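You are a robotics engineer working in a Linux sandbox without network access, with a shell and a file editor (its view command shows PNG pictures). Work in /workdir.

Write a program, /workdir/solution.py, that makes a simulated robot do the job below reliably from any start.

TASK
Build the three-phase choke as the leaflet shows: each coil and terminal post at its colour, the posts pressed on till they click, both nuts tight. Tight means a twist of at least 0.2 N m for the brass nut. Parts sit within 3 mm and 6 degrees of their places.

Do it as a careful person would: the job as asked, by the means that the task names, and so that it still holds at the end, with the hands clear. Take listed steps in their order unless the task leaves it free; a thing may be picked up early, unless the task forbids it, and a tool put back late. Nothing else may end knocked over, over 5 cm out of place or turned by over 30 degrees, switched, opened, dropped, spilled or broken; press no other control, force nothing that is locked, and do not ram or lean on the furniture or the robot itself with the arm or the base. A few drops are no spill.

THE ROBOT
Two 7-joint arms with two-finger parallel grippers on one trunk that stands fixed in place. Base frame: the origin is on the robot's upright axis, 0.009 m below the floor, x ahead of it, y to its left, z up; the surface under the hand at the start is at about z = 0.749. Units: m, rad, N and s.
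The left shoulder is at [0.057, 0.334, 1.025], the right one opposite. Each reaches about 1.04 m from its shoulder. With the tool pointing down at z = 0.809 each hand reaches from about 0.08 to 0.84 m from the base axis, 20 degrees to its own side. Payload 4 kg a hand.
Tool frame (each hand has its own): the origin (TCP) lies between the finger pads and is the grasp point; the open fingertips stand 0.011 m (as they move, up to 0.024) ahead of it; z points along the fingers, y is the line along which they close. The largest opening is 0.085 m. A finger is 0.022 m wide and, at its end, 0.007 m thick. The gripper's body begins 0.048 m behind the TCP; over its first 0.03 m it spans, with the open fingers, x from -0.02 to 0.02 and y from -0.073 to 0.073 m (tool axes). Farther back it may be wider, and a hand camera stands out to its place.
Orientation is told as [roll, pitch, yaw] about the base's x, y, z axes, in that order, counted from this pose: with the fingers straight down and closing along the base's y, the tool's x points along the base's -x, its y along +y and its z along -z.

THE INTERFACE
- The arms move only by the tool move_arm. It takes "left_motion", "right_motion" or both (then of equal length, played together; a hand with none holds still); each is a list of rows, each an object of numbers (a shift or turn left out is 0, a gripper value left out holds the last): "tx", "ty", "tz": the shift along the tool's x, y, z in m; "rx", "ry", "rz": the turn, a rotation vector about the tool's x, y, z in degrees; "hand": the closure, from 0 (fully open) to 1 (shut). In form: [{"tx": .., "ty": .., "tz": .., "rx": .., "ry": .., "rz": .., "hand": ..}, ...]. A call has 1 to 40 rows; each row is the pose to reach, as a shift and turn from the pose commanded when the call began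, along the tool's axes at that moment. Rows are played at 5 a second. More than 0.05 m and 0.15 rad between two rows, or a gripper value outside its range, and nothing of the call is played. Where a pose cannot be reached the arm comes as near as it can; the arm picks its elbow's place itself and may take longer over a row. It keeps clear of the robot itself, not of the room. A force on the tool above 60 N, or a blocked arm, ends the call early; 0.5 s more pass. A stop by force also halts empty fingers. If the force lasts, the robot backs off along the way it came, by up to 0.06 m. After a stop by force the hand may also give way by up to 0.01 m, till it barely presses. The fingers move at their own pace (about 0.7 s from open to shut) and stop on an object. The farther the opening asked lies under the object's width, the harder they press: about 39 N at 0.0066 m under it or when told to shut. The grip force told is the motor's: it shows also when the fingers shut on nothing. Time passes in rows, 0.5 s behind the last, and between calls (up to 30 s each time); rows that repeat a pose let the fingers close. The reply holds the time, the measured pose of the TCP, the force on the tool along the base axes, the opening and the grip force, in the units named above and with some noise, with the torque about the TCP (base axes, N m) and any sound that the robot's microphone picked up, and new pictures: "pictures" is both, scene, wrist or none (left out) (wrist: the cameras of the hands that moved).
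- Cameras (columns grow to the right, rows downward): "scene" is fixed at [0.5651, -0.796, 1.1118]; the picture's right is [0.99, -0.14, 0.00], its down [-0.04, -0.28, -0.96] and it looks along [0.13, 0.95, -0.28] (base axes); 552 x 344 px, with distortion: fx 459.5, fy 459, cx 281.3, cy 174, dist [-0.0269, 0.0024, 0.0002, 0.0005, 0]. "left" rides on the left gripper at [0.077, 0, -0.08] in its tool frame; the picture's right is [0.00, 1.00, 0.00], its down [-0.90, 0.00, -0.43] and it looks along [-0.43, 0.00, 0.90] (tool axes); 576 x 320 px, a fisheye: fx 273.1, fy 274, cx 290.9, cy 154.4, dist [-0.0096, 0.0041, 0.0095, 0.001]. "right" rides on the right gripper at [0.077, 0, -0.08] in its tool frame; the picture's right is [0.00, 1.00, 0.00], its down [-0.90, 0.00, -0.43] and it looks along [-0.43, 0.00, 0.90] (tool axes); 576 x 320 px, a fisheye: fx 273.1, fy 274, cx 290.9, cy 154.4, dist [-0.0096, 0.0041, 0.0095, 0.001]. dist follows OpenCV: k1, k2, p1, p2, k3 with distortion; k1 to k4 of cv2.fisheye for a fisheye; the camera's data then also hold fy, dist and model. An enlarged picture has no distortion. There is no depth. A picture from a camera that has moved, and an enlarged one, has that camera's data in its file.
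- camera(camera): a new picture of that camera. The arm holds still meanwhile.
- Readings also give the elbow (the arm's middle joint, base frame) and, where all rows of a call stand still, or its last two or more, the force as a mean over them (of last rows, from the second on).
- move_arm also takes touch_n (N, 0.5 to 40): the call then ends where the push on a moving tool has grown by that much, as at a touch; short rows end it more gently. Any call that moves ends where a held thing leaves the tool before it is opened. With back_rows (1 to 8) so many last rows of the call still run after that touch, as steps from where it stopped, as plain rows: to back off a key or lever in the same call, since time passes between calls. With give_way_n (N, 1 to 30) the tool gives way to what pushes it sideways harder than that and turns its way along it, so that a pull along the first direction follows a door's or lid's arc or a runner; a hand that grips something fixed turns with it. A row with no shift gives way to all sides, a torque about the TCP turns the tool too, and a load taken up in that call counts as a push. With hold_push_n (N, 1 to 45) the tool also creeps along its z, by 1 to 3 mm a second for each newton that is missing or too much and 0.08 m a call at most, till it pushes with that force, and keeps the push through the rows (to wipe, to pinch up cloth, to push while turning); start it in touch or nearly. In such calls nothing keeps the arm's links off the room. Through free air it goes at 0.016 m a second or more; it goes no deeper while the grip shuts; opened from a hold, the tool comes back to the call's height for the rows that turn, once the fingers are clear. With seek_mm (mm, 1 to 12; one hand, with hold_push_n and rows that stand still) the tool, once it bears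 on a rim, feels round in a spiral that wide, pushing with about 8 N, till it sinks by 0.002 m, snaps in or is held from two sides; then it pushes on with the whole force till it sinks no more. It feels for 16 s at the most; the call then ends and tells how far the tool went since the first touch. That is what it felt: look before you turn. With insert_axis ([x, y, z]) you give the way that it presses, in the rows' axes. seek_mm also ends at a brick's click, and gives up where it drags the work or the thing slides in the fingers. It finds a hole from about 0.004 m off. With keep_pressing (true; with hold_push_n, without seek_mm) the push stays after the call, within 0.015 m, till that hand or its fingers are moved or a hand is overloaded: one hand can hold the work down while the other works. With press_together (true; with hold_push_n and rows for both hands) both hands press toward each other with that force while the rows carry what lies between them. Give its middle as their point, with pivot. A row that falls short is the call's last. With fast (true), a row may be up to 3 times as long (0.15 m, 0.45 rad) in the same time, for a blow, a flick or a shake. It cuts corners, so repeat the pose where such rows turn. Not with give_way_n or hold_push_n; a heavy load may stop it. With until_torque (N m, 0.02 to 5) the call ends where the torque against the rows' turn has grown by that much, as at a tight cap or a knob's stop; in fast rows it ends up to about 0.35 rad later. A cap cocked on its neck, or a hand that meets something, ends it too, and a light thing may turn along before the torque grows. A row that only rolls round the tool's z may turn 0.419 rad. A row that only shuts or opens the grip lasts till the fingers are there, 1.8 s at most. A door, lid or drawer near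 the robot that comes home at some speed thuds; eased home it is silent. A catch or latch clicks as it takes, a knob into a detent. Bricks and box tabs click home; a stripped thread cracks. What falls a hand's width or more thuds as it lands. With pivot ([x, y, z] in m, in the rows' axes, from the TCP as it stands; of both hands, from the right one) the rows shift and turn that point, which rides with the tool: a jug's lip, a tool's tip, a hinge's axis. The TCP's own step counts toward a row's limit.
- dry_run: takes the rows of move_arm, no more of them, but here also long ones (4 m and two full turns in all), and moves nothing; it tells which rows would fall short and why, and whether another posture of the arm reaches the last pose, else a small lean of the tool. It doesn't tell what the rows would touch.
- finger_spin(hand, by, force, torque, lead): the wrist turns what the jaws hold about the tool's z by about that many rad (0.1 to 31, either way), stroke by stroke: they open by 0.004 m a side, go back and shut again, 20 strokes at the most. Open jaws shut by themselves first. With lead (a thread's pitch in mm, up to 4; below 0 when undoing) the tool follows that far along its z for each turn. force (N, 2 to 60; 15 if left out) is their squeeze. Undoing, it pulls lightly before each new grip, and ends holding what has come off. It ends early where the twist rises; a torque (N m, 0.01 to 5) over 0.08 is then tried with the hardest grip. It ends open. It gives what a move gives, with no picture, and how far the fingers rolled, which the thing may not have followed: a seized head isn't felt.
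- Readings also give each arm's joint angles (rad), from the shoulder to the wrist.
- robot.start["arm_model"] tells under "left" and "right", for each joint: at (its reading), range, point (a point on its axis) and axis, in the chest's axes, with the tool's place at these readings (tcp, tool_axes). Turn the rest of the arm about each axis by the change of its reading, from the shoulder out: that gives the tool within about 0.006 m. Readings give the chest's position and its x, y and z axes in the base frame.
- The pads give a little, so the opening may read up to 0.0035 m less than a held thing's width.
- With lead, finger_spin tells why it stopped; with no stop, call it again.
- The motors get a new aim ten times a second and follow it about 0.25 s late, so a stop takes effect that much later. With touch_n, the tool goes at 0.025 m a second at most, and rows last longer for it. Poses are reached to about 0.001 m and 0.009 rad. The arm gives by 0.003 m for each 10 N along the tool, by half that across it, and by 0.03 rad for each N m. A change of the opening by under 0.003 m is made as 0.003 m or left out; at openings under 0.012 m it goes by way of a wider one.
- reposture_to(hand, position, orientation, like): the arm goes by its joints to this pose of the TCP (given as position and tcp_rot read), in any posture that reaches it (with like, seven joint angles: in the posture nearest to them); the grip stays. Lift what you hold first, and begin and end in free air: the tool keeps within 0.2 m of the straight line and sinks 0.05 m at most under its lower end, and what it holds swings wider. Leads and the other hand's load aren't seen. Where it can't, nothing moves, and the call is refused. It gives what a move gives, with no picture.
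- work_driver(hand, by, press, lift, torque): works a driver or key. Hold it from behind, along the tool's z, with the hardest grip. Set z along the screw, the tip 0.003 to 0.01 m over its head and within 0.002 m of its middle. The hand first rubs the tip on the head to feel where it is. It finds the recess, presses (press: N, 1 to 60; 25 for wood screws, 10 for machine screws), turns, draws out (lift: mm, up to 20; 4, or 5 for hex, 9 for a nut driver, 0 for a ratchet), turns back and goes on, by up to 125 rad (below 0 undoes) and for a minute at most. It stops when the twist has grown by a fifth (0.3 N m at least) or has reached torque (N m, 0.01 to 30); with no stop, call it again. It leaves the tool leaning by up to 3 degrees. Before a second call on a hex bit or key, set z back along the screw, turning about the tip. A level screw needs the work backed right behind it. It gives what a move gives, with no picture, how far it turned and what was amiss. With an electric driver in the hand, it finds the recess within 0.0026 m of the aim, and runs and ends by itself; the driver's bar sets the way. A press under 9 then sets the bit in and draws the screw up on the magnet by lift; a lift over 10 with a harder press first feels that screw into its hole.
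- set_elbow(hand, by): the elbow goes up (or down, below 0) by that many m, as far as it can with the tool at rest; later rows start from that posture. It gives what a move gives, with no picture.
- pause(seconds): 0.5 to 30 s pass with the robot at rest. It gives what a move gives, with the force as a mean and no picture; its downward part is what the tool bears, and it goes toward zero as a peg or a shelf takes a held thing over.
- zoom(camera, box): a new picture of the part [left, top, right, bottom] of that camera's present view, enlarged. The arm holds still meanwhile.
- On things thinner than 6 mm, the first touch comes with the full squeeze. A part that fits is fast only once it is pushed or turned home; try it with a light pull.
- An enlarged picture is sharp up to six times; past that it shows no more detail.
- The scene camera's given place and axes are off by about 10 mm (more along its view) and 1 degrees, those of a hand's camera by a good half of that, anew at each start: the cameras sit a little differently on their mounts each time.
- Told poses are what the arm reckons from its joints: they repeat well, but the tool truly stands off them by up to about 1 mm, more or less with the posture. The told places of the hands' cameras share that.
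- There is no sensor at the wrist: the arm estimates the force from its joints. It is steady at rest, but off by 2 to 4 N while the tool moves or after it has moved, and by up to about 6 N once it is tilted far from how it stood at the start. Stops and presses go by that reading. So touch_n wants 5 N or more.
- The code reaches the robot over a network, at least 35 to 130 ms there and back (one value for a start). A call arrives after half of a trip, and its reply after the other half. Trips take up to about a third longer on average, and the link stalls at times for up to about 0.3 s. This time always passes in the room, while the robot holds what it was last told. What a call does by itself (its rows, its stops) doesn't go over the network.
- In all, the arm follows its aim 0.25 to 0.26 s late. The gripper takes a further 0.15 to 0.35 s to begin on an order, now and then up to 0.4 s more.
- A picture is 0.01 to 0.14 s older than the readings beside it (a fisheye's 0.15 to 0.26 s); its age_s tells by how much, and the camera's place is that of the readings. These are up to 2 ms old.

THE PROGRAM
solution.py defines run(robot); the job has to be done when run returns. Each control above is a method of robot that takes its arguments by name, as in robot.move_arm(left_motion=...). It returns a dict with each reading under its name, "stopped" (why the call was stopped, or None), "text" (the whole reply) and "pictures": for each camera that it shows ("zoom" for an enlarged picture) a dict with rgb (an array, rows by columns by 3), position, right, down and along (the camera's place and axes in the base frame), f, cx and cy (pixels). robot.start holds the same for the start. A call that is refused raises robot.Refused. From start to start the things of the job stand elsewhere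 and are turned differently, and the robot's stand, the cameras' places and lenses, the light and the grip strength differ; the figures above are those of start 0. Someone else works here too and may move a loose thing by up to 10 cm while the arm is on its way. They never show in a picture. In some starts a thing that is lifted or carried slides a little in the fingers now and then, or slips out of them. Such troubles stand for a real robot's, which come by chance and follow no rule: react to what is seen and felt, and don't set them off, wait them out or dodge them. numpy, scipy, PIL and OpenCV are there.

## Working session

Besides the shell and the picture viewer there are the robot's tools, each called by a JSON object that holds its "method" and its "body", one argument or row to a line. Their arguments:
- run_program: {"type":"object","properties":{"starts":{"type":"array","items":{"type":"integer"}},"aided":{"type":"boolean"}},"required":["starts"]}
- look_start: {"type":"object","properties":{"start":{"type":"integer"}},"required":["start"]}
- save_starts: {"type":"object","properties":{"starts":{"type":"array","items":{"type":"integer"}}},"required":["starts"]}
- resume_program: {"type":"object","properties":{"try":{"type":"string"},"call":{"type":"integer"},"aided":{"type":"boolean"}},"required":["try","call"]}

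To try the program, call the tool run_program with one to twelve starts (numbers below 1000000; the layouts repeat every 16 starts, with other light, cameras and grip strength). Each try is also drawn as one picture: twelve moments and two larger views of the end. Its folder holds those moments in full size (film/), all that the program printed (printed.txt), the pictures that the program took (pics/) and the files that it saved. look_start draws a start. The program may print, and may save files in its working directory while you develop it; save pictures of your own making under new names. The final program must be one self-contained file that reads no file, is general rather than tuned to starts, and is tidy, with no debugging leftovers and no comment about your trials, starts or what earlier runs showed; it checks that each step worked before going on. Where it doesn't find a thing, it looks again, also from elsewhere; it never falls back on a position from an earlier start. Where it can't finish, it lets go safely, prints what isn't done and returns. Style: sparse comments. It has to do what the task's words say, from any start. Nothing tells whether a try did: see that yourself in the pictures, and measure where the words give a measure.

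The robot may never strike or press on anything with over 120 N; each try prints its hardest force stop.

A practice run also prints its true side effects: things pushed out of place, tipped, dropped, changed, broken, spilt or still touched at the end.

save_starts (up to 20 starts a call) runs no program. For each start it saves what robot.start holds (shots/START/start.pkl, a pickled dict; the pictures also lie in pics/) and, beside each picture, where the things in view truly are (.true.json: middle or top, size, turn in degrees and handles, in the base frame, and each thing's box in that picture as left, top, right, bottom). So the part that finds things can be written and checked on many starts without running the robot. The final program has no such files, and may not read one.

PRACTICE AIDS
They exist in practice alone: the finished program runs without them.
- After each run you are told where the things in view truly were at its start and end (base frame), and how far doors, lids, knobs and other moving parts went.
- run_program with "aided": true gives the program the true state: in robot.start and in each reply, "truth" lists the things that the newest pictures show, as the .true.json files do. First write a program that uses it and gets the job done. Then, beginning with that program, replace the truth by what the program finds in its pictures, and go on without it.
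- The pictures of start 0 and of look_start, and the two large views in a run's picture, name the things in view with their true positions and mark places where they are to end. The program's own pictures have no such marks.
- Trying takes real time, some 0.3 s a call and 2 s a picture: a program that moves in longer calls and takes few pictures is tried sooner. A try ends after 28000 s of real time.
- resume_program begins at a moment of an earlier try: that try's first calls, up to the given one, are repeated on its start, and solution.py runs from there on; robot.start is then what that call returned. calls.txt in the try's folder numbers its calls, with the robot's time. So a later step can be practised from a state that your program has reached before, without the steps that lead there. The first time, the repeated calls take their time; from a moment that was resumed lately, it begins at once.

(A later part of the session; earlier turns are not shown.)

```bash
cd /workdir && cat dev/geo.py dev/parts.py
```

```text
import re
from collections import namedtuple
from contextlib import suppress
from functools import cached_property, lru_cache
from itertools import islice, permutations, product

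import cv2
import numpy as np
from scipy.ndimage import maximum_filter1d
from scipy.spatial.transform import Rotation

MM = 0.001
UP = np.array([0.0, 0.0, 1.0])


# ---------------------------------------------------------------- poses

def pose(shift=(0, 0, 0), turn=None):
    out = np.eye(4)
    out[:3, 3] = shift
    if turn is not None:
        turn = np.asarray(turn, float)
        out[:3, :3] = turn if turn.ndim == 2 else Rotation.from_rotvec(turn).as_matrix()
    return out


def flat(x, y, z, yaw=0.0):
    return pose((x, y, z), (0, 0, yaw))


def inverse(frame):
    return pose(-frame[:3, :3].T @ frame[:3, 3], frame[:3, :3].T)


def place(frame, points):
    return np.asarray(points, float) @ frame[:3, :3].T + frame[:3, 3]


def shifted(frame, shift):
    return pose(frame[:3, 3] + shift, frame[:3, :3])


def turned(frame, yaw):
    return pose(frame[:3, 3], flat(0, 0, 0, yaw)[:3, :3] @ frame[:3, :3])


def turn_of(frame):
    return Rotation.from_matrix(frame[:3, :3]).as_rotvec()


def yaw_of(frame):
    return float(np.arctan2(frame[1, 0], frame[0, 0]))


def tilt_of(frame):
    return float(np.arccos(np.clip(frame[2, 2], -1, 1)))


def wrap(angle, period=2 * np.pi):
    return (angle + period / 2) % period - period / 2


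def length(vector):
    return float(np.linalg.norm(vector))


def unit(vectors):
    return vectors / np.maximum(np.linalg.norm(vectors, axis=-1, keepdims=True), 1e-12)


# ---------------------------------------------------------------- shapes

class Shape:
    """Edges to match in pictures, patches of one colour, and convex solids. Built in mm."""

    def __init__(self, step=2.0):
        self.step = step
        self.points, self.tangents = np.zeros((0, 3)), np.zeros((0, 3))
        self.radii, self.trust = np.zeros(0), np.zeros(0)
        self.boxes, self.drums, self.patches = [], [], []

    def add(self, points, tangents, trust, radius=0.0):
        count = len(points)
        self.points = np.vstack([self.points, points * MM])
        self.tangents = np.vstack([self.tangents, np.broadcast_to(tangents, (count, 3))])
        self.radii = np.r_[self.radii, np.full(count, radius * MM)]
        self.trust = np.r_[self.trust, np.full(count, trust)]

    def line(self, a, b, trust=1.0, radius=0.0):
        a, b = np.array(a, float), np.array(b, float)
        count = max(1, round(length(b - a) / self.step))
        share = (np.arange(count)[:, None] + 0.5) / count
        self.add(a + share * (b - a), unit(b - a), trust, radius)

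    def ring(self, x, z, radius, trust=1.0):
        count = max(12, round(2 * np.pi * radius / self.step))
        angle = np.arange(count) * 2 * np.pi / count
        cos, sin = np.cos(angle), np.sin(angle)
        self.add(np.c_[x + radius * cos, radius * sin, np.full(count, z)], np.c_[-sin, cos, 0 * cos], trust)

    def frame(self, x, y, z, half_x, half_y, corner=0.0, trust=1.0):
        for side in (-1, 1):
            self.line((x - half_x + corner, y + side * half_y, z), (x + half_x - corner, y + side * half_y, z), trust)
            self.line((x + side * half_x, y - half_y + corner, z), (x + side * half_x, y + half_y - corner, z), trust)

    def patch(self, points):
        self.patches.append(np.array(points, float) * MM)

    def box(self, x, y, low, high, half_x, half_y):
        self.boxes.append(np.array([[x - half_x, y - half_y, low], [x + half_x, y + half_y, high]]) * MM)

    def plate(self, low, high, half_x, half_y, corner):
        self.box(0, 0, low, high, half_x, half_y - corner)
        self.box(0, 0, low, high, half_x - corner, half_y)

    def drum(self, x, low, high, radius, trust=1.0):
        self.drums.append(np.array([x, low, high, radius]) * MM)
        if trust:
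            for side in (-1, 1):
                self.line((x, 0, low), (x, 0, high), trust, side * radius)

    def include(self, other, shift):
        self.add(other.points / MM + shift, other.tangents, other.trust)
        self.boxes += [box + np.multiply(shift, MM) for box in other.boxes]
        self.patches = [np.vstack(self.patches + [other.patches[0] + np.multiply(shift, MM)])]

    def hulls(self):
        """Each solid's corners."""
        angle = np.arange(12) * np.pi / 6
        return ([np.array(list(product(*box.T))) for box in self.boxes]
                + [np.vstack([np.c_[x + radius * np.cos(angle), radius * np.sin(angle), 0 * angle + z] for z in (low, high)])
                   for x, low, high, radius in self.drums])

    @cached_property
    def skin(self):
        """Points all over the solids' faces."""
        points = []
        for low, high in self.boxes:
            grid = np.array(list(product(*(np.linspace(a, b, int((b - a) / 0.008) + 2) for a, b in zip(low, high)))))
            points.append(grid[(np.isclose(grid, low) | np.isclose(grid, high)).any(1)])
        for x, low, high, radius in self.drums:
            for angle in np.linspace(0, 2 * np.pi, max(8, int(radius / 0.002)), endpoint=False):
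                points.append([(x + radius * np.cos(angle), radius * np.sin(angle), z)
                               for z in np.linspace(low, high, int((high - low) / 0.012) + 2)])
        return np.vstack(points)

    def edge_points(self, eye):
        """The samples, with those on a drum's axis moved out to its outline as seen from the eye."""
        points = self.points.copy()
        limb = self.radii != 0
        way = eye[:2] - points[limb, :2]
        radius = self.radii[limb, None]
        sine = np.minimum(np.abs(radius) / np.maximum(np.linalg.norm(way, axis=1, keepdims=True), 1e-9), 1)
        way = unit(way)
        points[limb, :2] += np.abs(radius) * sine * way + radius * np.sqrt(1 - sine ** 2) * way[:, ::-1] * (-1, 1)
        return points

    def hides(self, eye, points, grow=-0.08 * MM):
        rays = points - eye
        rays = np.where(np.abs(rays) < 1e-9, 1e-9, rays)
        hidden = np.zeros(len(points), bool)
        for low, high in self.boxes:
            a, b = (low - grow - eye) / rays, (high + grow - eye) / rays
            enter, leave = np.minimum(a, b).max(1), np.maximum(a, b).min(1)
            hidden |= np.maximum(enter, 0) < np.minimum(leave, 1)
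        for x, low, high, radius in self.drums:
            start = eye[:2] - (x, 0)
            square = (rays[:, :2] ** 2).sum(1)
            middle = -(rays[:, :2] @ start) / square
            half = middle ** 2 - (start @ start - (radius + grow) ** 2) / square
            root = np.sqrt(np.maximum(half, 0))
            a, b = (low - grow - eye[2]) / rays[:, 2], (high + grow - eye[2]) / rays[:, 2]
            enter = np.maximum(np.maximum(middle - root, np.minimum(a, b)), 0)
            leave = np.minimum(np.minimum(middle + root, np.maximum(a, b)), 1)
            hidden |= (half > 0) & (enter < leave)
        return hidden
from geo import *

# ---------------------------------------------------------------- the kit, in mm, z = 0 under each part

ROD_X, LEG_X, PIN_X = 85.0, 50.0, 36.0
FLOOR_Z, WALL_Z, LEG_Z, YOKE_Z, BAR_Z, ROD_Z = 4.8, 24.8, 84.8, 104.8, 108.8, 126.0
BAR_LIP, BAR_TOP, PIN_HEIGHT = 8.8, 12.8, 8.0
RACK_FLOOR, RACK_PITCH, STAND_PITCH = 6.0, 44.0, 52.0


def foot_shape():
    shape = Shape(2.5)
    shape.plate(0.8, FLOOR_Z - 0.4, 98, 42, 4)
    shape.frame(0, 0, FLOOR_Z, 97.6, 41.6, 5, 0.7)
    for side in (-1, 1):
        shape.box(0, side * 17.7, 1, WALL_Z, 70, 1.5)
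        shape.box(side * 62.7, 0, 1, 18.8, 1.5, 16)
        for y in (16.2, 19.2):
            shape.line((-66, side * y, WALL_Z), (66, side * y, WALL_Z), 0.4)
        for x in (61.2, 64.2):
            shape.line((side * x, -12, 18.8), (side * x, 12, 18.8), 0.4)
        shape.drum(side * ROD_X, FLOOR_Z, 99, 3.9, 0.7)
        shape.drum(side * ROD_X, 99, ROD_Z - 1.5, 3.8, 0.3)
        shape.ring(side * ROD_X, ROD_Z, 3.0)
    for x in (-LEG_X, 0, LEG_X):
        shape.frame(x, -35, FLOOR_Z + 0.2, 17, 5, 2)
        shape.patch([(x + dx, -35 + dy, FLOOR_Z) for dx in range(-12, 13, 4) for dy in (-2, 2)])
    return shape


def sleeve_shape():
    shape = Shape(1.5)
    shape.drum(0, 0.4, 97.6, 7.5)
    for z, rim in ((0, 0.4), (98, 97.6)):
        shape.ring(0, z, 4.75)
        shape.ring(0, rim, 7.45)
    shape.patch([(7.5 * np.cos(a), 7.5 * np.sin(a), z) for a in range(7) for z in (40, 60, 80)])
    return shape


def pack_shape():
    shape, half = Shape(2.5), 5
    shape.box(0, 0, 0, 20, 60, half)
    shape.frame(0, 0, 0, 60, half)
    for x in (-LEG_X, 0, LEG_X):
        shape.box(x, 0, 10, 80, 10, half)
        shape.frame(x, 0, 80, 10, half)
    for y in (-half, half):
        for x in (-60, -40, -10, 10, 40, 60):
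            shape.line((x, y, 0 if abs(x) == 60 else 20), (x, y, 80), 0.7)
        for side in (-1, 1):
            shape.line((side * 11, y, 20), (side * 39, y, 20), 0.7)
    shape.patch([(x, y, z) for x in (-LEG_X, 0, LEG_X) for y in (-half, half) for z in (35, 55, 75)])
    return shape


def coil_shape():
    shape = Shape(2.0)
    for z, trust in ((0.3, 1), (2, 0.3), (54, 1), (56, 0.6)):
        shape.frame(0, 0, z, 23, 28.1, 5, trust)
    for z in (0.3, 56):
        shape.frame(0, 0, z, 11, 16, 1)
    for z in (15.7, 40.4):
        shape.frame(0, 0, z, 22.6, 27.6, 8, 0.5)
    for (low, high, inset), side in product(((0.3, 2, 0), (1, 55, 0.25), (54, 56, 0)), (-1, 1)):
        shape.box(side * (17 - inset), 0, low, high, 6 - inset, 24 - 6 * inset)
        shape.box(0, side * (22.05 - inset), low, high, 19 - 6 * inset, 6.05 - inset)
    for i, j in product((-1, 1), repeat=2):
        for x, y in ((22.6, 20.6), (15.6, 27.6)):
            shape.line((i * x, j * y, 18), (i * x, j * y, 38), 0.2)
    shape.patch([point for side in (-1, 1) for t in (-10, 0, 10) for z in (22, 28, 34)
                 for point in ((side * 22.7, t, z), (t, side * 27.7, z))])
    return shape


def yoke_shape():
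    shape = Shape(2.0)
    shape.box(0, 0, 0, 20, 60, 15)
    for z in (0, 20):
        shape.frame(0, 0, z, 60, 15)
    for x in (-60, 60):
        for y in (-15, 15):
            shape.line((x, y, 0), (x, y, 20))
    shape.patch([(x, y, z) for x in range(-50, 51, 20) for y, z in ((0, 0), (0, 20), (-15, 10), (15, 10))])
    return shape


def bar_shape():
    shape = Shape(2.0)
    shape.plate(BAR_LIP, BAR_TOP - 0.4, 98, 19, 3)
    shape.frame(0, 0, BAR_TOP, 97.6, 18.6, 4, 0.7)
    shape.frame(0, 0, BAR_LIP, 98, 19, 4, 0.2)
    for side in (-1, 1):
        shape.box(0, side * 17.6, 0, BAR_LIP + 1, 61.5, 1.4)
        shape.line((-60, side * 19, 0), (60, side * 19, 0), 0.2)
        shape.ring(side * ROD_X, BAR_TOP, 4.87, 0.7)
        shape.ring(side * ROD_X, BAR_LIP, 4.87, 0.7)
    for x in (-PIN_X, 0, PIN_X):
        shape.ring(x, BAR_TOP + 0.15, 13)
        shape.drum(x, BAR_TOP, BAR_TOP + 7, 3, 0.5)
        shape.ring(x, BAR_TOP + PIN_HEIGHT, 2, 0.3)
        shape.patch([(x + 10 * np.cos(a / 2), 10 * np.sin(a / 2), BAR_TOP) for a in range(13)])
    return shape


def nut_shape():
    shape = Shape(1.0)
    shape.drum(0, 5, 15.8, 12.7)
    shape.drum(0, 0.1, 6, 8, 0)
    for z, radius, trust in ((16, 4.5, 1), (15.9, 12.45, 0.7), (5, 12.65, 0.4), (0, 7.95, 0.4), (0, 4.5, 1)):
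        shape.ring(0, z, radius, trust)
    shape.patch([(r * np.cos(a), r * np.sin(a), z) for a in range(7) for r, z in ((9, 16), (12.7, 10), (10, 5))])
    return shape


def knurl_shape():
    shape = Shape(0.9)
    shape.drum(0, 5.5, 15.7, 11.8, 0)
    shape.ring(0, 16, 4.54, 0.5)
    for z, radii, trust in ((15.9, (12.86, 11.97), 1), (5, (13.06, 12.17), 0.5)):
        corners = [(radii[k % 2] * np.cos(k * np.pi / 24), radii[k % 2] * np.sin(k * np.pi / 24), z) for k in range(49)]
        for a, b in zip(corners, corners[1:]):
            shape.line(a, b, trust)
    return shape


def post_shape(on_disc=False):
    shape = Shape(1.0)
    if on_disc:
        shape.ring(0, 0.15, 13)
    shape.drum(0, 0.5, 18.25, 10.03)
    shape.drum(0, 18, 19.9, 8.7, 0)
    shape.drum(0, 20, 27.5, 2.52, 0.7)
    shape.drum(0, 27, 30, 1.5, 0)
    for z, radius, trust in ((0.5, 10.03, 1), (18.25, 10, 0.7), (20.07, 8.8, 0.6)):
        shape.ring(0, z, radius, trust)
    shape.patch([(r * np.cos(a / 2), r * np.sin(a / 2), z) for a in range(13) for r, z in ((10, 6), (10, 14), (6.5, 20))])
    return shape


def rod_top_shape():
    shape = Shape(0.8)
    shape.drum(0, -14, -1.5, 3.85, 0.4)
    shape.ring(0, 0, 3)
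    return shape


def leg_top_shape():
    shape = Shape(1.2)
    shape.box(0, 0, -12, 0, 10, 15)
    shape.frame(0, 0, 0, 10, 15)
    for x, y in product((-10, 10), (-15, 15)):
        shape.line((x, y, -12), (x, y, 0), 0.5)
    return shape


def pin_top_shape():
    shape = Shape(1.0)
    shape.drum(0, -PIN_HEIGHT - 1, -PIN_HEIGHT, 13, 0)
    shape.drum(0, -PIN_HEIGHT, -1, 3, 0.5)
    shape.ring(0, 0.15 - PIN_HEIGHT, 13)
    return shape


def block_shape(half_x, half_y, height):
    shape = Shape(4.0)
    shape.plate(0, height, half_x, half_y, 3)
    shape.frame(0, 0, height, half_x, half_y, 6)
    return shape


def rack_shape():
    shape = block_shape(70, 62.4, 20)
    for y in (-RACK_PITCH, 0, RACK_PITCH):
        shape.include(pack_shape(), (0, y, RACK_FLOOR))
    return shape


def tip_depth(width):
    """How far the fingertips stand ahead of the TCP at this opening."""
    return np.sqrt(0.05715 ** 2 - (width / 2 - 0.0057) ** 2) - 0.03267


def pads_shape(width):
    """The outline that the two finger pads show to the hand's own camera."""
    shape = Shape(1.2)
    tip, corner = tip_depth(width) / MM, 5.07
    for side in (-1, 1):
        y = side * (width / MM + 0.15) / 2
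        shape.line((-11, y, tip - 36.5), (-11, y, tip - corner))
        shape.line((corner - 11, y, tip), (11 - corner, y, tip))
        for way, first in ((-1, 5), (1, 50)):
            angle = np.radians(np.arange(first, 90, 12.0))
            cos, sin = np.cos(angle), np.sin(angle)
            shape.add(np.c_[way * (11 - corner + corner * cos), 0 * cos + y, tip - corner + corner * sin],
                      np.c_[-way * sin, 0 * cos, cos], 1.0)
        angle = np.arctan2(65, 77 + tip)
        x, z = 11 - corner + corner * np.cos(angle), tip - corner + corner * np.sin(angle)
        shape.line((x, y + side * 1.5, z), (x, y + side * 6, z))
        shape.line((11, y + side * 6.55, tip - corner - 4), (11, y + side * 6.55, tip - corner))
        shape.line((-11, y + side * 0.7, tip - 37.5), (-11, y + side * 3.5, tip - 37.5))
    return shape


@lru_cache(None)
def hand_shape(width, camera=False):
    """Boxes round the fingers and the gripper's body, in the tool frame."""
    shape = Shape()
    tip, gap = tip_depth(width) / MM, width / MM / 2
    for side in (-1, 1):
        shape.box(0, side * (gap + 3.5), tip - 38, tip, 11, 3.5)
        shape.box(0, side * (gap + 9), tip - 20, tip - 5, 7.5, 3)
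        shape.box(0, side * (gap + 11), tip - 40, tip - 20, 7.5, 5)
        shape.box(0, side * (gap + 12), tip - 55, tip - 37, 19.5, 11)
        shape.box(0, side * (gap + 16), -50, tip - 49, 19.5, 17)
    shape.box(0, 0, -90, -48, 20, 58 + 0.36 * gap)
    if camera:
        shape.box(83, 0, -118, -80, 19, 14)
    shape.box(0, 0, -118, -88, 53, 12)
    shape.drum(0, -135, -72, 39, 0)
    shape.drum(0, -300, -135, 55, 0)
    return shape
```

```bash
cd /workdir && cat dev/vision.py dev/arm.py
```

```text
from parts import *

# ---------------------------------------------------------------- seeing

DIRECTIONS = 12


class View:
    """An enlarged (pinhole) picture of a hand camera, with the pose and opening of that hand."""

    def __init__(self, picture, tool, mount, width):
        self.f, self.centre = float(picture["f"]), np.array([picture["cx"], picture["cy"]], float)
        self.tool, self.camera, self.width = tool, tool @ mount, width
        self.hand = hand_shape(round(width, 3))
        self.image = cv2.GaussianBlur(np.asarray(picture["rgb"], np.float32), (0, 0), 1.0)
        self.size = np.array(self.image.shape[1::-1])
        self.noise = max(float(np.median(np.hypot(*self.slopes()).max(2))) / 8, 0.35)
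        self.maps = {}

    def slopes(self):
        return [cv2.Sobel(self.image, cv2.CV_32F, *order) for order in ((1, 0), (0, 1))]

    def project(self, points):
        return points[..., :2] / np.maximum(points[..., 2:], 0.01) * self.f + self.centre

    def shows(self, pixels, border=3):
        return ((pixels > border) & (pixels < self.size - 1 - border)).all(-1)

    @cached_property
    def edge_distances(self):
        """For each direction: how far each pixel lies from an edge, in quarter pixels."""
        dx, dy = self.slopes()
        level = 64 * min(self.noise, 1.1)
        edges = cv2.Canny((8 * dx).astype(np.int16), (8 * dy).astype(np.int16), 2.2 * level, 4 * level, L2gradient=True) > 0
        angle = 0.5 * np.arctan2(*(cv2.GaussianBlur(part.sum(2), (0, 0), 1.5) for part in (2 * dx * dy, dx * dx - dy * dy)))
        distances = []
        for k in range(DIRECTIONS):
            chosen = np.ones(edges.shape, np.uint8)
            chosen[edges] = np.abs(wrap(angle[edges] - k * np.pi / DIRECTIONS, np.pi)) > 0.38
            distances.append(np.minimum(4 * cv2.distanceTransform(chosen, cv2.DIST_L2, 3) + 0.5, 255).astype(np.uint8))
        return distances

    def edge_map(self, slack):
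        """For each direction, in percent: how near an edge each pixel lies, less what clutter would give by chance."""
        slack = 1.4 ** round(np.log(np.clip(slack, 1.4, 30)) / np.log(1.4))
        if slack not in self.maps:
            maps = np.zeros((DIRECTIONS, *self.image.shape[:2]), np.int8)
            span = int(10 * slack) | 1
            nearness = np.float32(100 * np.maximum(1 - (np.arange(256) / (4 * 1.8 * slack)) ** 2, 0))
            for k, distance in enumerate(self.edge_distances):
                near = cv2.LUT(distance, nearness)
                maps[k, 1:-1, 1:-1] = np.rint(near - 0.8 * np.maximum(cv2.blur(near, (span, span)) - 35, 0))[1:-1, 1:-1]
            self.maps = {**dict(list(self.maps.items())[-2:]), slack: maps}
        return self.maps[slack]


class Sight:
    """One shape in one view. Its poses are given in the parent frame; others are (shape, base pose) that may hide it."""

    def __init__(self, view, shape, parent=None, others=(), behind_hand=True):
        self.view, self.shape = view, shape
        self.to_camera = inverse(view.camera) @ (np.eye(4) if parent is None else parent)
        others = list(others) + ([(view.hand, view.tool)] if behind_hand else [])
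        self.others = [(other, inverse(frame) @ view.camera) for other, frame in others]

    def visible(self, frame, points, clip=True):
        in_camera = self.to_camera @ frame
        eye, seen = inverse(in_camera)[:3, 3], place(in_camera, points)
        index = np.nonzero(~self.shape.hides(eye, points))[0]
        if not clip:
            return index
        grazing = self.shape.hides(eye, points[index] + 0.01 * unit(eye - points[index]), 0.5 * MM)
        index = index[self.view.shows(self.view.project(seen[index])) & ~grazing]
        for other, from_camera in self.others:
            if len(index):
                nearer = seen[index] - 0.002 * unit(seen[index])
                index = index[~other.hides(from_camera[:3, 3], place(from_camera, nearer), 0.7 * MM)]
        return index

    def outline(self, frame, most, clip=True):
        """Visible edge samples: their places in the camera frame, normals in the picture and weights."""
        in_camera = self.to_camera @ frame
        points = self.shape.edge_points(inverse(in_camera)[:3, 3])
        index = self.visible(frame, points, clip)
        if len(index) > most:
            index = index[np.linspace(0, len(index) - 1, most).astype(int)]
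        seen = place(in_camera, points[index])
        along = self.shape.tangents[index] @ in_camera[:3, :3].T
        across = unit(along[:, :2] * seen[:, 2:] - seen[:, :2] * along[:, 2:])[:, ::-1] * (-1, 1)
        return seen, across, self.shape.trust[index] * np.linalg.norm(np.cross(along, unit(seen)), axis=1)

    def exposure(self, frame):
        """The share of the shape's near side that this view shows."""
        eye = inverse(self.to_camera @ frame)[:3, 3]
        points = self.shape.edge_points(eye)
        return len(self.visible(frame, points)) / max(1, (~self.shape.hides(eye, points)).sum())

    def agreement(self, frame, shifts, slack, most=70, clip=True):
        """How well picture edges follow the outline, for each shift of the frame; 1 is all along."""
        seen, across, weight = self.outline(frame, most, clip)
        if len(seen) < 12:
            return np.zeros(len(shifts))
        view = self.view
        maps = view.edge_map(slack * view.f / max(seen[:, 2].mean(), 0.05))
        direction = np.round(np.arctan2(across[:, 1], across[:, 0]) * DIRECTIONS / np.pi).astype(int) % DIRECTIONS
        seen, shifts = seen.astype(np.float32), (shifts @ self.to_camera[:3, :3].T).astype(np.float32)
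        scale = np.float32(view.f) / np.maximum(seen[:, 2] + shifts[:, 2:], np.float32(0.01))
        u, v = (np.clip((seen[:, k] + shifts[:, k, None]) * scale + np.float32(view.centre[k] + 0.5),
                        0, int(view.size[k]) - 1).astype(np.int32) for k in (0, 1))
        return maps.take((direction * view.size[1] + v) * view.size[0] + u) @ weight / (100 * weight.sum())

    def edges_near(self, frame, window):
        """The picture edge next to each outline sample, to a fraction of a pixel."""
        seen, across, weight = self.outline(frame, 450)
        if not len(seen):
            return seen, across, across, weight
        view = self.view
        pixels = view.project(seen)
        reach = max(2.0, window * view.f / seen[:, 2].mean())
        steps = np.arange(-np.ceil(reach) - 1, np.ceil(reach) + 1.1, 0.5)
        lines = pixels[:, None] + across[:, None] * steps[:, None]
        profile = 0
        for aside in (-2, 0, 2):
            grid = (lines + aside * (across[:, ::-1] * (-1, 1))[:, None]).astype(np.float32)
            profile += cv2.remap(view.image, grid, None, cv2.INTER_LINEAR, borderMode=cv2.BORDER_REPLICATE) / 3
        slope = np.linalg.norm(profile[:, 2:] - profile[:, :-2], axis=2)
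        before, at, after = slope[:, :-2], slope[:, 1:-1], slope[:, 2:]
        peaks = (at >= before) & (at > after) & (at > 2.2 * min(view.noise, 1.1))
        merit = peaks * np.sqrt(at) * np.exp(-(steps[2:-2] / reach) ** 2)
        best = (np.arange(len(seen)), merit.argmax(1))
        bend = np.minimum(before[best] - 2 * at[best] + after[best], -1e-6)
        offset = steps[2:-2][best[1]] + 0.25 * (before[best] - after[best]) / bend
        found = merit[best] > 0
        weight = weight * np.minimum(at[best] / 6, 1)
        return seen[found], (pixels + across * offset[:, None])[found], across[found], weight[found]

    def colour(self, frame, patch=0):
        """A patch's colour and its breadth in pixels, or None."""
        points = self.shape.patches[patch]
        index = self.visible(frame, points)
        if len(index) < 2:
            return None
        pixels = np.int32(np.round(self.view.project(place(self.to_camera @ frame, points[index]))))
        return np.median(self.view.image[pixels[:, 1], pixels[:, 0]], axis=0), min(cv2.minAreaRect(pixels)[1]) + 0.5


def refine(sights, frame, spread, prior, windows):
    """Fit a pose to the picture edges. Spread is how far (m, rad; parent axes) it may lie from the prior."""
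    prior = frame if prior is None else prior
    stiffness = 1 / np.square(spread)
    for window in windows:
        matches = []
        for sight in sights:
            seen, pixels, across, weight = sight.edges_near(frame, window * MM)
            if len(seen) > 5:
                matches.append((sight, place(inverse(sight.to_camera @ frame), seen), pixels, across, weight))
        for _ in range(4):
            normal = np.diag(stiffness)
            pull = -stiffness * np.r_[frame[:3, 3] - prior[:3, 3], turn_of(frame @ inverse(prior))]
            for sight, points, pixels, across, weight in matches:
                seen = place(sight.to_camera @ frame, points)
                scale = sight.view.f / seen[:, 2]
                error = ((sight.view.project(seen) - pixels) * across).sum(1)
                by_shift = np.c_[across, -(across * seen[:, :2]).sum(1) / seen[:, 2]] * scale[:, None]
                by_shift = by_shift @ sight.to_camera[:3, :3]
                slope = np.c_[by_shift, np.cross(points @ frame[:3, :3].T, by_shift)]
                tolerance = np.maximum(0.4 * window * MM * scale, 0.6)
                weight = weight / (1 + (error / tolerance) ** 2) * min(1, 120 / len(seen)) / 0.6 ** 2
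                normal += slope.T @ (slope * weight[:, None])
                pull -= slope.T @ (weight * error)
            step = np.linalg.solve(normal, pull)
            frame = pose(frame[:3, 3] + step[:3], pose(turn=step[3:])[:3, :3] @ frame[:3, :3])
    return frame


def quality(sights, frame):
    shares = np.array([sight.exposure(frame) for sight in sights])
    scores = [sight.agreement(frame, np.zeros((1, 3)), 0.4 * MM, 400)[0] for sight in sights]
    return float(shares @ scores / max(shares.sum(), 0.12))


def lattice(reach, step):
    """Shifts on a grid that spans this far each way along x, y and z."""
    axes = [np.arange(-round(r / step), round(r / step) + 1) * step for r in reach]
    return np.stack(np.meshgrid(*axes, indexing="ij"), -1).reshape(-1, 3)


def best_fit(sights, frames, shifts, slack, spread, prior=None, tries=4, windows=(2.5, 1.5, 0.8, 0.5)):
    """Search every frame at every shift, refine the likeliest, and give the best (quality, pose)."""
    leads = []
    for frame in frames:
        scores = sum(sight.agreement(frame, shifts, slack) for sight in sights)
        for _ in range(2 if len(frames) > 1 else tries):
            best = scores.argmax()
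            leads.append((scores[best], shifted(frame, shifts[best])))
            scores = np.where(np.linalg.norm(shifts - shifts[best], axis=1) < 3 * slack, -1, scores)
    leads.sort(key=lambda lead: -lead[0])
    fits = [refine(sights, frame, spread, prior, windows) for _, frame in leads[:tries]]
    return max(((quality(sights, frame), frame) for frame in fits), key=lambda fit: fit[0])


def fit_mount(views):
    """The camera's true pose in the tool frame, from pictures of the finger pads. Gives (quality, mount)."""
    sights = [Sight(view, pads_shape(view.width), view.tool, behind_hand=False) for view in views]
    spread = (0.01, 0.01, 0.01, 0.012, 0.012, 0.012)
    score, error = best_fit(sights, [np.eye(4)], lattice((0.018,) * 3, 0.0012), 0.0009, spread, np.eye(4), 6)
    error = refine(sights, error, spread, np.eye(4), (0.6, 0.4, 0.3))
    return score, inverse(error) @ inverse(views[0].tool) @ views[0].camera


def scan(view, shape, rests, middle, reach, slack, others=()):
    """Leads (score, pose) for a shape that lies in one of these rests within reach of a point of the table."""
    sight, leads = Sight(view, shape, None, others), []
    tile = min(0.1, 2 * max(reach))
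    shifts = lattice((tile / 2, tile / 2, 0), 1.4 * slack)
    for centre in lattice((reach[0] - tile / 2, reach[1] - tile / 2, 0), tile) + middle:
        if not view.shows(view.project(place(sight.to_camera, centre)), -40):
            continue
        for rest in rests:
            frame = shifted(rest, centre)
            scores = sight.agreement(frame, shifts, slack, 60, clip=False)
            for _ in range(3):
                best = scores.argmax()
                if scores[best] < 0.35:
                    break
                leads.append((scores[best], shifted(frame, shifts[best])))
                scores[np.linalg.norm(shifts - shifts[best], axis=1) < 0.012] = 0
    return leads


def distinct(leads, gap, most):
    """The best of the leads (score, pose, ...) that lie at least gap apart."""
    kept = []
    for lead in sorted(leads, key=lambda lead: -lead[0]):
        if len(kept) < most and all(length(lead[1][:3, 3] - other[1][:3, 3]) > gap for other in kept):
            kept.append(lead)
    return kept


def tint(sights, frame, patch=0, narrowest=0):
    """A patch's chroma as a complex number, and its brightness against the picture's. None where no view shows it."""
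    chromas, weights, brightness = [], [], []
    for sight in sights:
        seen = sight.colour(frame, patch)
        if seen and seen[1] > narrowest:
            (red, green, blue), breadth = seen
            chromas.append(complex(red - (green + blue) / 2, 0.866 * (green - blue)) / max(red, green, blue, 20))
            weights.append(breadth ** 3)
            brightness.append(max(red, green, blue) / np.median(sight.view.image[::8, ::8].max(2)))
    return (np.average(chromas, weights=weights), min(brightness)) if chromas else None
from vision import *

# ---------------------------------------------------------------- the arms

DOWNWARD = np.diag([-1.0, 1.0, -1.0])
UPPER_ARM, FOREARM, WRIST_TO_TCP = 0.4208, 0.3144, 0.3095
LONGEST_REACH = 0.727
WIDEST = 0.085
POSTURES = {"left": [-0.35, 0.45, -0.85, 1.5, 0.33, 1.35, 2.6], "right": [-0.3, 0.45, -0.85, 1.5, 0.33, 1.35, 2.6]}


class Trouble(Exception):
    """The job cannot go on."""


class Mishap(Trouble):
    """A step went wrong in a way that may be mended."""


def tool_pose(position, heading=0.0, lean=0.0):
    """Fingers down and leaning ahead by lean; at heading 0 they close along y, with the camera on the robot's side."""
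    return pose(position, Rotation.from_euler("yz", (-lean, heading)).as_matrix() @ DOWNWARD)


def closure(width):
    return float(np.interp(width, (0, 0.0171, 0.0428, 0.065, WIDEST), (1, 0.8, 0.5, 0.24, 0)))


class Arm:
    def __init__(self, robot, name):
        self.robot, self.name = robot, name
        self.side = 1 if name == "left" else -1
        start = robot.start
        self.shoulder = np.add(start["chest position"], start["arm_model"][name]["point"][1])
        self.shoulder[:2] = np.add(start["chest position"], start["arm_model"][name]["point"][0])[:2]
        self.heard = []
        self.read(start)
        self.lens = start["pictures"][name]
        self.told_mount = self.mount = inverse(self.tool) @ self.told_camera(self.lens)
        self.aim, self.doubt = self.tool, np.diag([0.002 ** 2] * 3 + [0.01 ** 2] * 3)

    @staticmethod
    def told_camera(picture):
        axes = np.c_[picture["right"], picture["down"], picture["along"]]
        return pose(picture["position"], Rotation.from_matrix(axes).as_matrix())

    def read(self, reply):
        self.reply = reply
        self.tool = pose(reply[self.name + "_position"],
                         Rotation.from_euler("xyz", reply[self.name + "_tcp_rot"]).as_matrix() @ DOWNWARD)
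        self.width = float(reply[self.name + "_grip_width"])
        self.force = np.array(reply[self.name + "_force"], float)
        self.joints = np.array(reply[self.name + "_joint angles"], float)
        self.heard += re.findall("[a-z]+", str(reply.get("heard") or ""))

    def lose_aim(self):
        self.aim, self.doubt = self.tool, np.diag([0.004 ** 2] * 3 + [0.015 ** 2] * 3)

    def trim_aim(self):
        """In free air the reading scatters round the commanded pose: filter it into the estimate of that pose."""
        gain = self.doubt @ np.linalg.inv(self.doubt + np.diag([0.00035 ** 2] * 3 + [0.005 ** 2] * 3))
        step = gain @ np.r_[self.tool[:3, 3] - self.aim[:3, 3], turn_of(self.tool @ inverse(self.aim))]
        self.aim = pose(self.aim[:3, 3] + step[:3], pose(turn=step[3:])[:3, :3] @ self.aim[:3, :3])
        self.doubt = self.doubt - gain @ self.doubt + np.diag([0.00006 ** 2] * 3 + [0.0003 ** 2] * 3)

    def play(self, frames, width=None, **options):
        """Go through these tool poses, one a row. Gives why the arm stopped early, or None."""
        for first in range(0, len(frames), 40):
            batch, rows = frames[first:first + 40], []
            for frame in batch:
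                step = inverse(self.aim) @ frame
                values = np.round(np.r_[step[:3, 3], np.degrees(turn_of(step))], 6).tolist()
                rows.append(dict(zip(("tx", "ty", "tz", "rx", "ry", "rz"), values)))
                if width is not None:
                    rows[-1]["hand"] = closure(width)
            self.read(self.robot.move_arm(**{self.name + "_motion": rows}, **options))
            stop = self.reply["stopped"] or ("out of reach" if "out of reach" in self.reply["text"] else None)
            way = batch[-1][:3, 3] - self.aim[:3, 3]
            carry = np.eye(6)
            carry[:3, 3:] = np.cross(way, np.eye(3))
            self.doubt = carry @ self.doubt @ carry.T
            if "hold_push_n" in options or "give_way_n" in options or (stop and "row's line" not in stop):
                self.lose_aim()
            elif stop:
                self.aim = shifted(self.aim, unit(way) * (unit(way) @ (self.tool - self.aim)[:3, 3]))
                self.doubt[:3, :3] += 0.0006 ** 2 * np.outer(unit(way), unit(way))
            else:
                self.aim = batch[-1]
            if stop:
                return stop
        return None

    def heading(self, frame):
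        """A pose's turn about the upright, counted within the wrist's range, and the lean that remains."""
        turn = frame[:3, :3] @ DOWNWARD
        middle = 2.1 * self.side
        heading = middle + wrap(np.arctan2(turn[1, 0] - turn[0, 1], turn[0, 0] + turn[1, 1]) - middle)
        return heading, turn_of(pose(turn=turn) @ flat(0, 0, 0, -heading))

    def between(self, start, end, step=0.03):
        (heading_a, lean_a), (heading_b, lean_b) = self.heading(start), self.heading(end)
        way = (end - start)[:3, 3]
        turn = np.hypot(heading_b - heading_a, length(lean_b - lean_a))
        count = max(1, int(np.ceil(max(length(way) / step, turn / 0.115) - 1e-6)))
        return [pose(start[:3, 3] + share * way, lean_a + share * (lean_b - lean_a))
                @ tool_pose((0, 0, 0), heading_a + share * (heading_b - heading_a))
                for share in np.arange(1, count + 1) / count]

    def glide(self, frames, width=None):
        """Move through free air and come to rest."""
        stop = self.play(frames + frames[-1:], width)
        if stop:
            raise Mishap(f"the {self.name} arm stopped: {stop}")
        self.trim_aim()

    def go(self, frame, width=None, step=0.03):
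        self.glide(self.between(self.aim, frame, step), width)

    def shift(self, way, step=0.01):
        self.go(shifted(self.aim, way), None, step)

    def settle(self, frame, point=(0, 0, 0)):
        """Take this pose as truly as the arm can, above all at one point of the tool frame."""
        self.go(frame, None, 0.012)
        for _ in range(3):
            error = turn_of(frame @ inverse(self.tool))
            note("    settle", np.round(error * 1e3, 1), np.round((frame - self.tool)[:3, 3] * 1e3, 2))  #dbg
            if length(error) < 0.0045:
                break
            self.go(pose(frame[:3, 3], pose(turn=error)[:3, :3] @ self.aim[:3, :3]))
        self.shift(place(frame, point) - self.aim[:3, 3] - self.tool[:3, :3] @ point)

    def feel(self, *legs, force=7.0):
        """Shift the tool along legs (way, step) until it touches something. Gives whether it did."""
        frames = [self.aim]
        for way, step in legs:
            frames += self.between(frames[-1], shifted(frames[-1], way), step)
        stop = self.play(frames[1:] + frames[-1:], touch_n=force)
        if stop and "force" not in stop:
            raise Mishap(f"the {self.name} arm stopped: {stop}")
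        return stop is not None

    def sink(self, height, careful=0.0, force=7.0):
        """Feel down to this height of the tool, slowly over the first careful metres and the last few mm."""
        depth = self.aim[2, 3] - height
        first = min(careful, depth)
        middle = max(depth - first - 0.008, 0)
        legs = ((first, 0.0012), (middle, 0.004), (depth - first - middle, 0.0012))
        return self.feel(*((-UP * way, step) for way, step in legs if way > 0), force=force)

    def press(self, most):
        """Push down, harder and harder, until something snaps; then take the load off again."""
        start, zero, sounds = self.aim, self.force, len(self.heard)
        for _ in range(14):
            push = self.force - zero
            if push[2] > most or "snap" in self.heard[sounds:]:
                break
            step = np.r_[push[:2] * 0.2 * MM, -np.clip(most + 2 - push[2], 2, 12) * 0.4 * MM]
            stop = self.play([shifted(self.aim, share * step) for share in (0.5, 1, 1)])
            note("    press", np.round((self.aim - start)[:3, 3] * 1e3, 1), np.round((self.tool - start)[:3, 3] * 1e3, 1), self.force - zero)  #dbg
            if stop:
                break
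        for _ in range(3):
            push = self.force - zero
            goal = pose(self.tool[:3, 3], start[:3, :3]) if push[2] > 12 else shifted(self.aim, push * 0.3 * MM)
            self.play(self.between(self.aim, goal, 0.003) + [goal])
            note("    ease", np.round((self.aim - start)[:3, 3] * 1e3, 1), np.round((self.tool - start)[:3, 3] * 1e3, 1), self.force - zero)  #dbg
            if length(self.force - zero) < 6:
                break

    def spin(self, angle, pitch, torque, force):
        """Screw what lies between the fingers. Gives how far they rolled, and whether the twist stopped them."""
        lead = float(np.copysign(pitch, angle))
        self.read(self.robot.finger_spin(hand=self.name, by=float(angle), lead=lead, torque=torque, force=force))
        self.lose_aim()
        return float(self.reply.get("fingers rolled", 0)), bool(re.search("twist|too hard", self.reply["stopped"] or ""))

    def set_width(self, width):
        self.play([self.aim] * 3, width)

    def pulled_in(self, frame):
        """This pose, drawn level towards the shoulder until the arm is long enough."""
        span = frame[:3, 3] - WRIST_TO_TCP * frame[:3, 2] - self.shoulder
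        excess = length(span[:2]) - np.sqrt(max(LONGEST_REACH ** 2 - span[2] ** 2, 0.01))
        return shifted(frame, np.r_[-max(excess, 0) * unit(span[:2]), 0])

    def strain(self, frame):
        """0 for an easy pose, growing towards the joints' ends, infinite beyond them."""
        span = frame[:3, 3] - WRIST_TO_TCP * frame[:3, 2] - self.shoulder
        reach = length(span)
        if not 0.27 < reach <= LONGEST_REACH + 1e-6:
            return np.inf
        line = span / reach
        outward = unit(np.cross(UP, line))
        along = (UPPER_ARM ** 2 - FOREARM ** 2 + reach ** 2) / (2 * reach)
        bow = np.cos(0.35) * np.cross(line, outward) + np.sin(0.35) * self.side * outward
        forearm = unit(span - along * line - np.sqrt(UPPER_ARM ** 2 - along ** 2) * bow)
        hinge = unit(np.cross(forearm, frame[:3, 2]))
        twist = np.arccos(np.clip(hinge @ np.cross(bow, line), -1, 1))
        bend = np.arccos(np.clip(forearm @ frame[:3, 2], -1, 1))
        roll = wrap(np.pi + self.side * np.arctan2(hinge @ frame[:3, 0], hinge @ frame[:3, 1]) - 1) + 1
        if not (0.25 < bend < 2.0 and twist < 2.0 and -1.5 < roll < 3.2):
            return np.inf
        return float(max(reach - 0.69, 0) * 15 + max(0.5 - bend, 0) * 2 + max(roll - 2.8, 0) * 2 + max(twist - 1.2, 0))

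    def unwind(self, frame):
        """Take the usual posture, elbow up and out, at this pose."""
        angles = Rotation.from_matrix(frame[:3, :3] @ DOWNWARD).as_euler("xyz")
        self.read(self.robot.reposture_to(hand=self.name, position=frame[:3, 3].tolist(),
                                          orientation=angles.tolist(), like=POSTURES[self.name]))
        self.lose_aim()

    def vantage(self, point, distance, aside=0.0):
        """The most upright pose from which the camera sees a point from this distance, clear of the fingers."""
        way = point - self.shoulder
        heading = np.arctan2(way[1], way[0]) * 0.5 + self.side * aside
        for lean in np.arange(0, 1.0, 0.05):
            frame = tool_pose((0, 0, 0), heading, lean)
            frame[:3, 3] = point - place(frame @ self.mount, (0, -0.17 * distance, distance))
            if self.strain(frame) < 0.6:
                break
        return self.pulled_in(frame)

    def look(self, points):
        """An enlarged picture that takes in these points of the base frame."""
        seen = place(inverse(self.tool @ self.mount), points)
        angle = np.arctan2(np.linalg.norm(seen[:, :2], axis=1), seen[:, 2])
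        pixels = unit(seen[:, :2]) * angle[:, None] * self.lens["f"] + (self.lens["cx"], self.lens["cy"])
        size = np.array(self.lens["rgb"].shape[1::-1])
        low, high = np.clip(pixels.min(0), 0, size), np.clip(pixels.max(0), 0, size)
        half = max((high - low).max() / 2, 24)
        middle = np.clip((low + high) / 2, 24, size - 24)
        box = np.r_[np.maximum(middle - half, 0), np.minimum(middle + half, size)]
        picture = self.robot.zoom(camera=self.name, box=[int(edge) for edge in box])["pictures"]["zoom"]
        return View(picture, self.told_camera(picture) @ inverse(self.told_mount), self.mount, self.width)

    def calibrate(self):
        """Find how the camera truly sits on the hand. Gives whether the fingers were clearly seen."""
        self.mount, views = self.told_mount, []
        for width, spots in ((WIDEST, (-0.043, 0.043)), (0.03, (0,))):
            self.play([self.aim] * 4, width)
            for y in spots:
                views.append(self.look(place(self.tool, lattice((0.022, 0.022, 0), 0.022) * (1, 1.4, 1) + (0, y, -0.002))))
        score, self.mount = fit_mount(views)
        note("calibrated", round(score, 2), mm(inverse(self.told_mount) @ self.mount))  #dbg
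        return score > 0.65
```

```bash
cd /workdir && cat dev/world.py
```

```text
from arm import *

# ---------------------------------------------------------------- what lies where

CHROMAS = {"red": 0.52 * np.exp(0.2j), "yellow": 0.54 * np.exp(0.72j), "blue": 0.18 * np.exp(-2.4j)}
WORK_AREA = (0.65, 0.0), (0.35, 0.45)
QUARTER = np.pi / 2
LEANS = tuple(np.arange(-9, 10) / 10)
TIPPING = (0.7, 0.8, 0.9, 1.2, QUARTER, 1.95, -0.7, -0.8, -0.9, -QUARTER)


class Grasp:
    """A tool pose in a part's frame. The pads reach down to low (mm) and, if edge is given, no farther across than it."""

    def __init__(self, width, low, heading, lean, middle=0.0, edge=None, cost=0.0, base=np.eye(4)):
        corner = 11 * (abs(np.cos(lean)) + abs(np.sin(lean)))
        ahead = max(middle - low - corner, 0) * np.tan(lean) if edge is None else np.copysign(1, lean) * (edge - corner)
        self.width, self.cost = width * MM, cost + abs(wrap(lean, QUARTER) if abs(lean) > 1 else lean) + 0.3 * max(-lean, 0)
        self.frame = (base @ flat(0, 0, 0, heading) @ tool_pose((ahead * MM, 0, (low + corner) * MM), 0, lean)
                      @ pose((0, 0, 0.011 - tip_depth(self.width))))


def grasps(width, low, headings=(0.0,), leans=LEANS, **options):
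    return [Grasp(width, low, heading, lean, **options) for heading in headings for lean in leans]


def fallen_grasps(width, low, edge, heading=0.0, leans=TIPPING):
    return grasps(width, low, (heading,), leans, edge=edge, cost=0.5)


class Kind:
    """A sort of part. It looks the same in so many turns about its upright.

    Falls are the other ways it can lie; brinks are tilts from which it drops back upright.
    """

    def __init__(self, name, shape, looks, turns, holds, falls=(), reversible=False, brinks=()):
        self.name, self.shape, self.looks, self.round = name, shape, looks, turns > 2
        self.grasps = sorted(holds, key=lambda grasp: grasp.cost)
        self.centre = np.array([0, 0, shape.skin[:, 2].max() / 2])
        self.falls = [self.resting(turn) for turn in falls]
        self.turns = [flat(0, 0, 0, 2 * np.pi * k / turns) for k in range(turns)]
        self.symmetries = self.turns + [self.resting((0, np.pi, 0)) @ turn for turn in self.turns if reversible]
        self.brinks = [self.resting(brink) @ turn for brink in brinks for turn in self.symmetries]

    def resting(self, turn):
        """The pose in which a part that is turned like this lies on the table, its centre over the origin."""
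        frame = pose(turn=turn)
        return shifted(frame, -np.r_[place(frame, self.centre)[:2], place(frame, self.shape.skin)[:, 2].min()])


FOOT = Kind("foot", foot_shape(), "marked", 1, grasps(38.4, 8, (0, np.pi)))
BAR = Kind("clamp bar", bar_shape(), "marked", 1, grasps(38, 1.8, (0, np.pi)))
YOKE = Kind("yoke", yoke_shape(), "dark", 2, grasps(30, 2.5) + grasps(20, 19, base=pose((0, -0.015, 0.01), (-QUARTER, 0, 0))),
            [(QUARTER, 0, 0)], True, [(0.8, 0, 0), (-0.8, 0, 0)])
COIL = Kind("coil", coil_shape(), "coloured", 2, grasps(56, 22, middle=46) + grasps(46, 22, (QUARTER,), middle=46, cost=0.5),
            [(QUARTER, 0, 0), (0, QUARTER, 0)], True)
PACK = Kind("pack", pack_shape(), "dark", 2, grasps(20, 50, (QUARTER,), LEANS[9:], edge=4) + fallen_grasps(20, 32, 4.4, QUARTER),
            [(QUARTER, 0, 0)])
SLEEVE = Kind("sleeve", sleeve_shape(), "red", 24, grasps(15, 68, middle=84) + fallen_grasps(15, 55, 6.9), [(0, QUARTER, 0)], True)
NUT = Kind("nut", nut_shape(), "yellow", 24,
           grasps(25.3, 3) + fallen_grasps(25.3, 0.8, 11.8) + fallen_grasps(25.3, -16, 11.8, leans=(2.35, -2.35)),
           [(0, QUARTER, 0), (0, np.pi, 0)])
POST = Kind("post", post_shape(), "coloured", 24, grasps(20, 4.5) + fallen_grasps(20, 0.8, 9.3), [(0, QUARTER, 0)])
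RACK = Kind("rack of packs", rack_shape(), "dark", 2, [])
KIT = ((FOOT, 1), (BAR, 1), (COIL, 3), (SLEEVE, 2), (RACK, 1), (YOKE, 1), (POST, 3), (NUT, 2))
ROD_TOP, LEG_TOP, PIN_TOP, KNURL = rod_top_shape(), leg_top_shape(), pin_top_shape(), knurl_shape()
SEATED_POST = post_shape(True)


def colour_name(chroma):
    return min(CHROMAS, key=lambda name: abs(CHROMAS[name] - chroma))


class Part:
    """One thing of the kit, with the colours of its patches. Once it is built in, it moves with the foot."""

    def __init__(self, kind, frame, chromas, score):
        self.kind, self.frame, self.chromas, self.score = kind, frame, chromas, score
        self.colours, self.built, self.lost = [colour_name(chroma) for chroma in chromas], False, False

    def __str__(self):
        return f"{self.colours[0]} {self.kind.name}" if self.kind.looks == "coloured" else self.kind.name

    def centre(self):
        return place(self.frame, self.kind.centre)

    def likeness(self, colour):
        return self.score - 0.5 * abs(self.chromas[0] - CHROMAS[colour]) * (self.kind.looks == "coloured")


class Relief:
    """The height of all that stands on the table, each thing widened by a margin."""

    CORNER, SIZE = np.array([0.0, -0.8]), (1200, 1600)

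    def __init__(self, solids, table, margin):
        self.heights = np.full(self.SIZE, table, np.float32)
        hulls = [place(frame, hull) for shape, frame in solids for hull in shape.hulls()]
        angle = np.arange(12) * np.pi / 6
        disc = margin * np.c_[np.cos(angle), np.sin(angle)]
        for hull in sorted(hulls, key=lambda hull: hull[:, 2].max()):
            cells = np.round((hull[:, None, :2] + disc - self.CORNER).reshape(-1, 2)[:, ::-1] / MM).astype(np.int32)
            cv2.fillConvexPoly(self.heights, cv2.convexHull(cells), float(hull[:, 2].max()))

    def rise(self, points):
        """How far these points would have to be raised to lie above everything."""
        i, j = np.clip(np.round((points[:, :2] - self.CORNER) / MM).astype(int), 0, np.subtract(self.SIZE, 1)).T
        return float((self.heights[i, j] - points[:, 2]).max())


class Bench:
    def __init__(self):
        self.table, self.parts, self.holders, self.reserved, self.spread = 0.74, [], {}, [], None

    def of(self, kind):
        return [part for part in self.parts if part.kind is kind]

    @property
    def foot(self):
        return self.of(FOOT)[0]

    def solids(self, *ignored):
        return [(part.kind.shape, part.frame) for part in self.parts if part not in ignored] + list(self.holders.values())

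    def put(self, part, frame):
        for other in self.parts:
            if other.built and part.kind is FOOT:
                other.frame = frame @ inverse(part.frame) @ other.frame
        part.frame, part.lost = frame, False
        self.table = self.foot.frame[2, 3]

    def footprint(self, kind, frame):
        """Points just above the table that a part covers at this pose."""
        return place(frame, kind.shape.skin) * (1, 1, 0) + UP * (self.table + 0.002)

    def relief(self, margin, *ignored):
        return Relief(self.solids(*ignored), self.table, margin)

    def around(self, frame, *ignored):
        return [solid for solid in self.solids(*ignored) if length((solid[1] - frame)[:3, 3]) < 0.22]

    def appraise(self, kind, views, frame, ignored):
        """The part that the views show at this pose, or None if its colours or its place rule it out."""
        sights = [Sight(view, kind.shape, None, self.around(frame, *ignored)) for view in views]
        sights = [sight for sight in sights if sight.exposure(frame) > 0.3]
        tints = [tint(sights, frame, patch) for patch in range(len(kind.shape.patches))]
        if None in tints:
            return None
        colours = [colour_name(chroma) for chroma, _ in tints]
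        plausible = {"marked": len(set(colours)) == 3, "dark": tints[0][1] < 0.85 and abs(tints[0][0]) < 0.45,
                     "coloured": True}.get(kind.looks, colours == [kind.looks])
        if not plausible:
            return None
        fits = [best_fit([sight], [frame], lattice((0.005, 0.005, 0), MM), MM, self.leeway(kind, frame), None, 1)
                for sight in sights]
        shares = np.array([sight.exposure(frame) for sight in sights])
        scores = np.array([score for score, _ in fits])
        shift = np.average([(fit - frame)[:3, 3] for _, fit in fits], 0, shares * scores ** 2 + 1e-9)
        score = shares @ scores / max(shares.sum(), 0.6) - 0.15 * (1 - shares.max())
        return Part(kind, shifted(frame, shift), [chroma for chroma, _ in tints], score)

    def leeway(self, kind, frame):
        """How freely a fit may move a part that rests on the table."""
        height = 0.0004 if self.of(FOOT) else 0.02
        return 0.02, 0.02, height, 0.002, 0.002, 1e-5 if kind.round and abs(frame[2, 2]) > 0.7 else 0.2

    def candidates(self, kind, views, middle, reach, ignored=(), fallen=False):
        """All that looks like this kind of part within reach of a point of the table, the likeliest first."""
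        ways = [pose((0, 0, RACK_FLOOR * MM))] if kind in (PACK, SLEEVE) else []
        ways += [np.eye(4)] * (fallen or not ways) + kind.falls * fallen
        relief, found = self.relief(0, *ignored), []
        for way in ways:
            radius = np.linalg.norm(place(way, kind.shape.skin)[:, :2], axis=1).max()
            slack = float(np.clip(radius / 14, 0.0015, 0.004))
            upright = abs(way[2, 2]) > 0.7
            span = np.pi if upright else 2 * np.pi
            count = 1 if kind.round and upright else int(span * radius / slack / 2)
            rests = [flat(0, 0, 0, span * k / count) @ way for k in range(count)]
            leads = [(score, frame, view) for view in views
                     for score, frame in scan(view, kind.shape, rests, np.r_[middle[:2], self.table], reach, slack)
                     if relief.rise(place(frame, kind.centre[None]) * (1, 1, 0)) < self.table + (0.03 if kind in self.holders else 0.002)]
            turns = np.array([0] if count == 1 else [0, -0.4, 0.4]) * span / count
            for _, frame, view in distinct(leads, 0.008, 18):
                for half in ((0, np.pi) if kind is FOOT else (0,)):
                    _, fit = best_fit([Sight(view, kind.shape)], [turned(frame, half + turn) for turn in turns],
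                                      lattice((3 * slack, 3 * slack, 0), slack / 2), slack / 2, self.leeway(kind, frame), None, 1,
                                      (slack / MM + 1, 2.5, 2.0, 1.5))
                    found.append(self.appraise(kind, views, fit, ignored))
        leads = [(part.score, pose(part.centre()), part) for part in found if part and part.score > 0.42]
        return [part for *_, part in distinct(leads, 0.018, 12)]

    def take_stock(self, views):
        """Find the whole kit in these views. Gives the names of what is missing."""
        self.parts, self.holders, missing = [], {}, []
        for kind, count in KIT:
            found = self.candidates(kind, views, *WORK_AREA)[:7]
            note("candidates", *(f"{part} {part.score:.2f}" for part in found))  #dbg
            if kind.looks == "coloured" and len(found) >= count:
                found = max(permutations(found, count), key=lambda parts: sum(map(Part.likeness, parts, CHROMAS)))
                for part, colour in zip(found, CHROMAS):
                    part.colours = [colour]
            self.parts += found[:count]
            if len(found) < count or min(part.score for part in found[:count]) < 0.55:
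                missing.append(kind.name)
            elif kind is FOOT:
                self.table = self.foot.frame[2, 3]
            elif kind is SLEEVE:
                first, second = (part.frame[:2, 3] for part in self.of(SLEEVE))
                frame = flat(*(first + second) / 2, self.table, np.arctan2(*(second - first)[::-1]))
                self.holders[SLEEVE] = block_shape(45, 18, 23.7), frame
            elif kind is RACK:
                rack = self.parts.pop()
                self.holders[PACK] = block_shape(70, 62.4, 20), rack.frame
                self.parts += [Part(PACK, rack.frame @ pose((0, y * MM, RACK_FLOOR * MM)), rack.chromas, rack.score)
                               for y in (-RACK_PITCH, 0, RACK_PITCH)]
        if self.parts:
            spots = np.array([part.frame[:2, 3] for part in self.parts])
            front = spots * (0, 1) + (spots[:, 0].min() - 0.01, 0)
            self.spread = cv2.convexHull(np.float32([*spots, *front]))
        return missing
```

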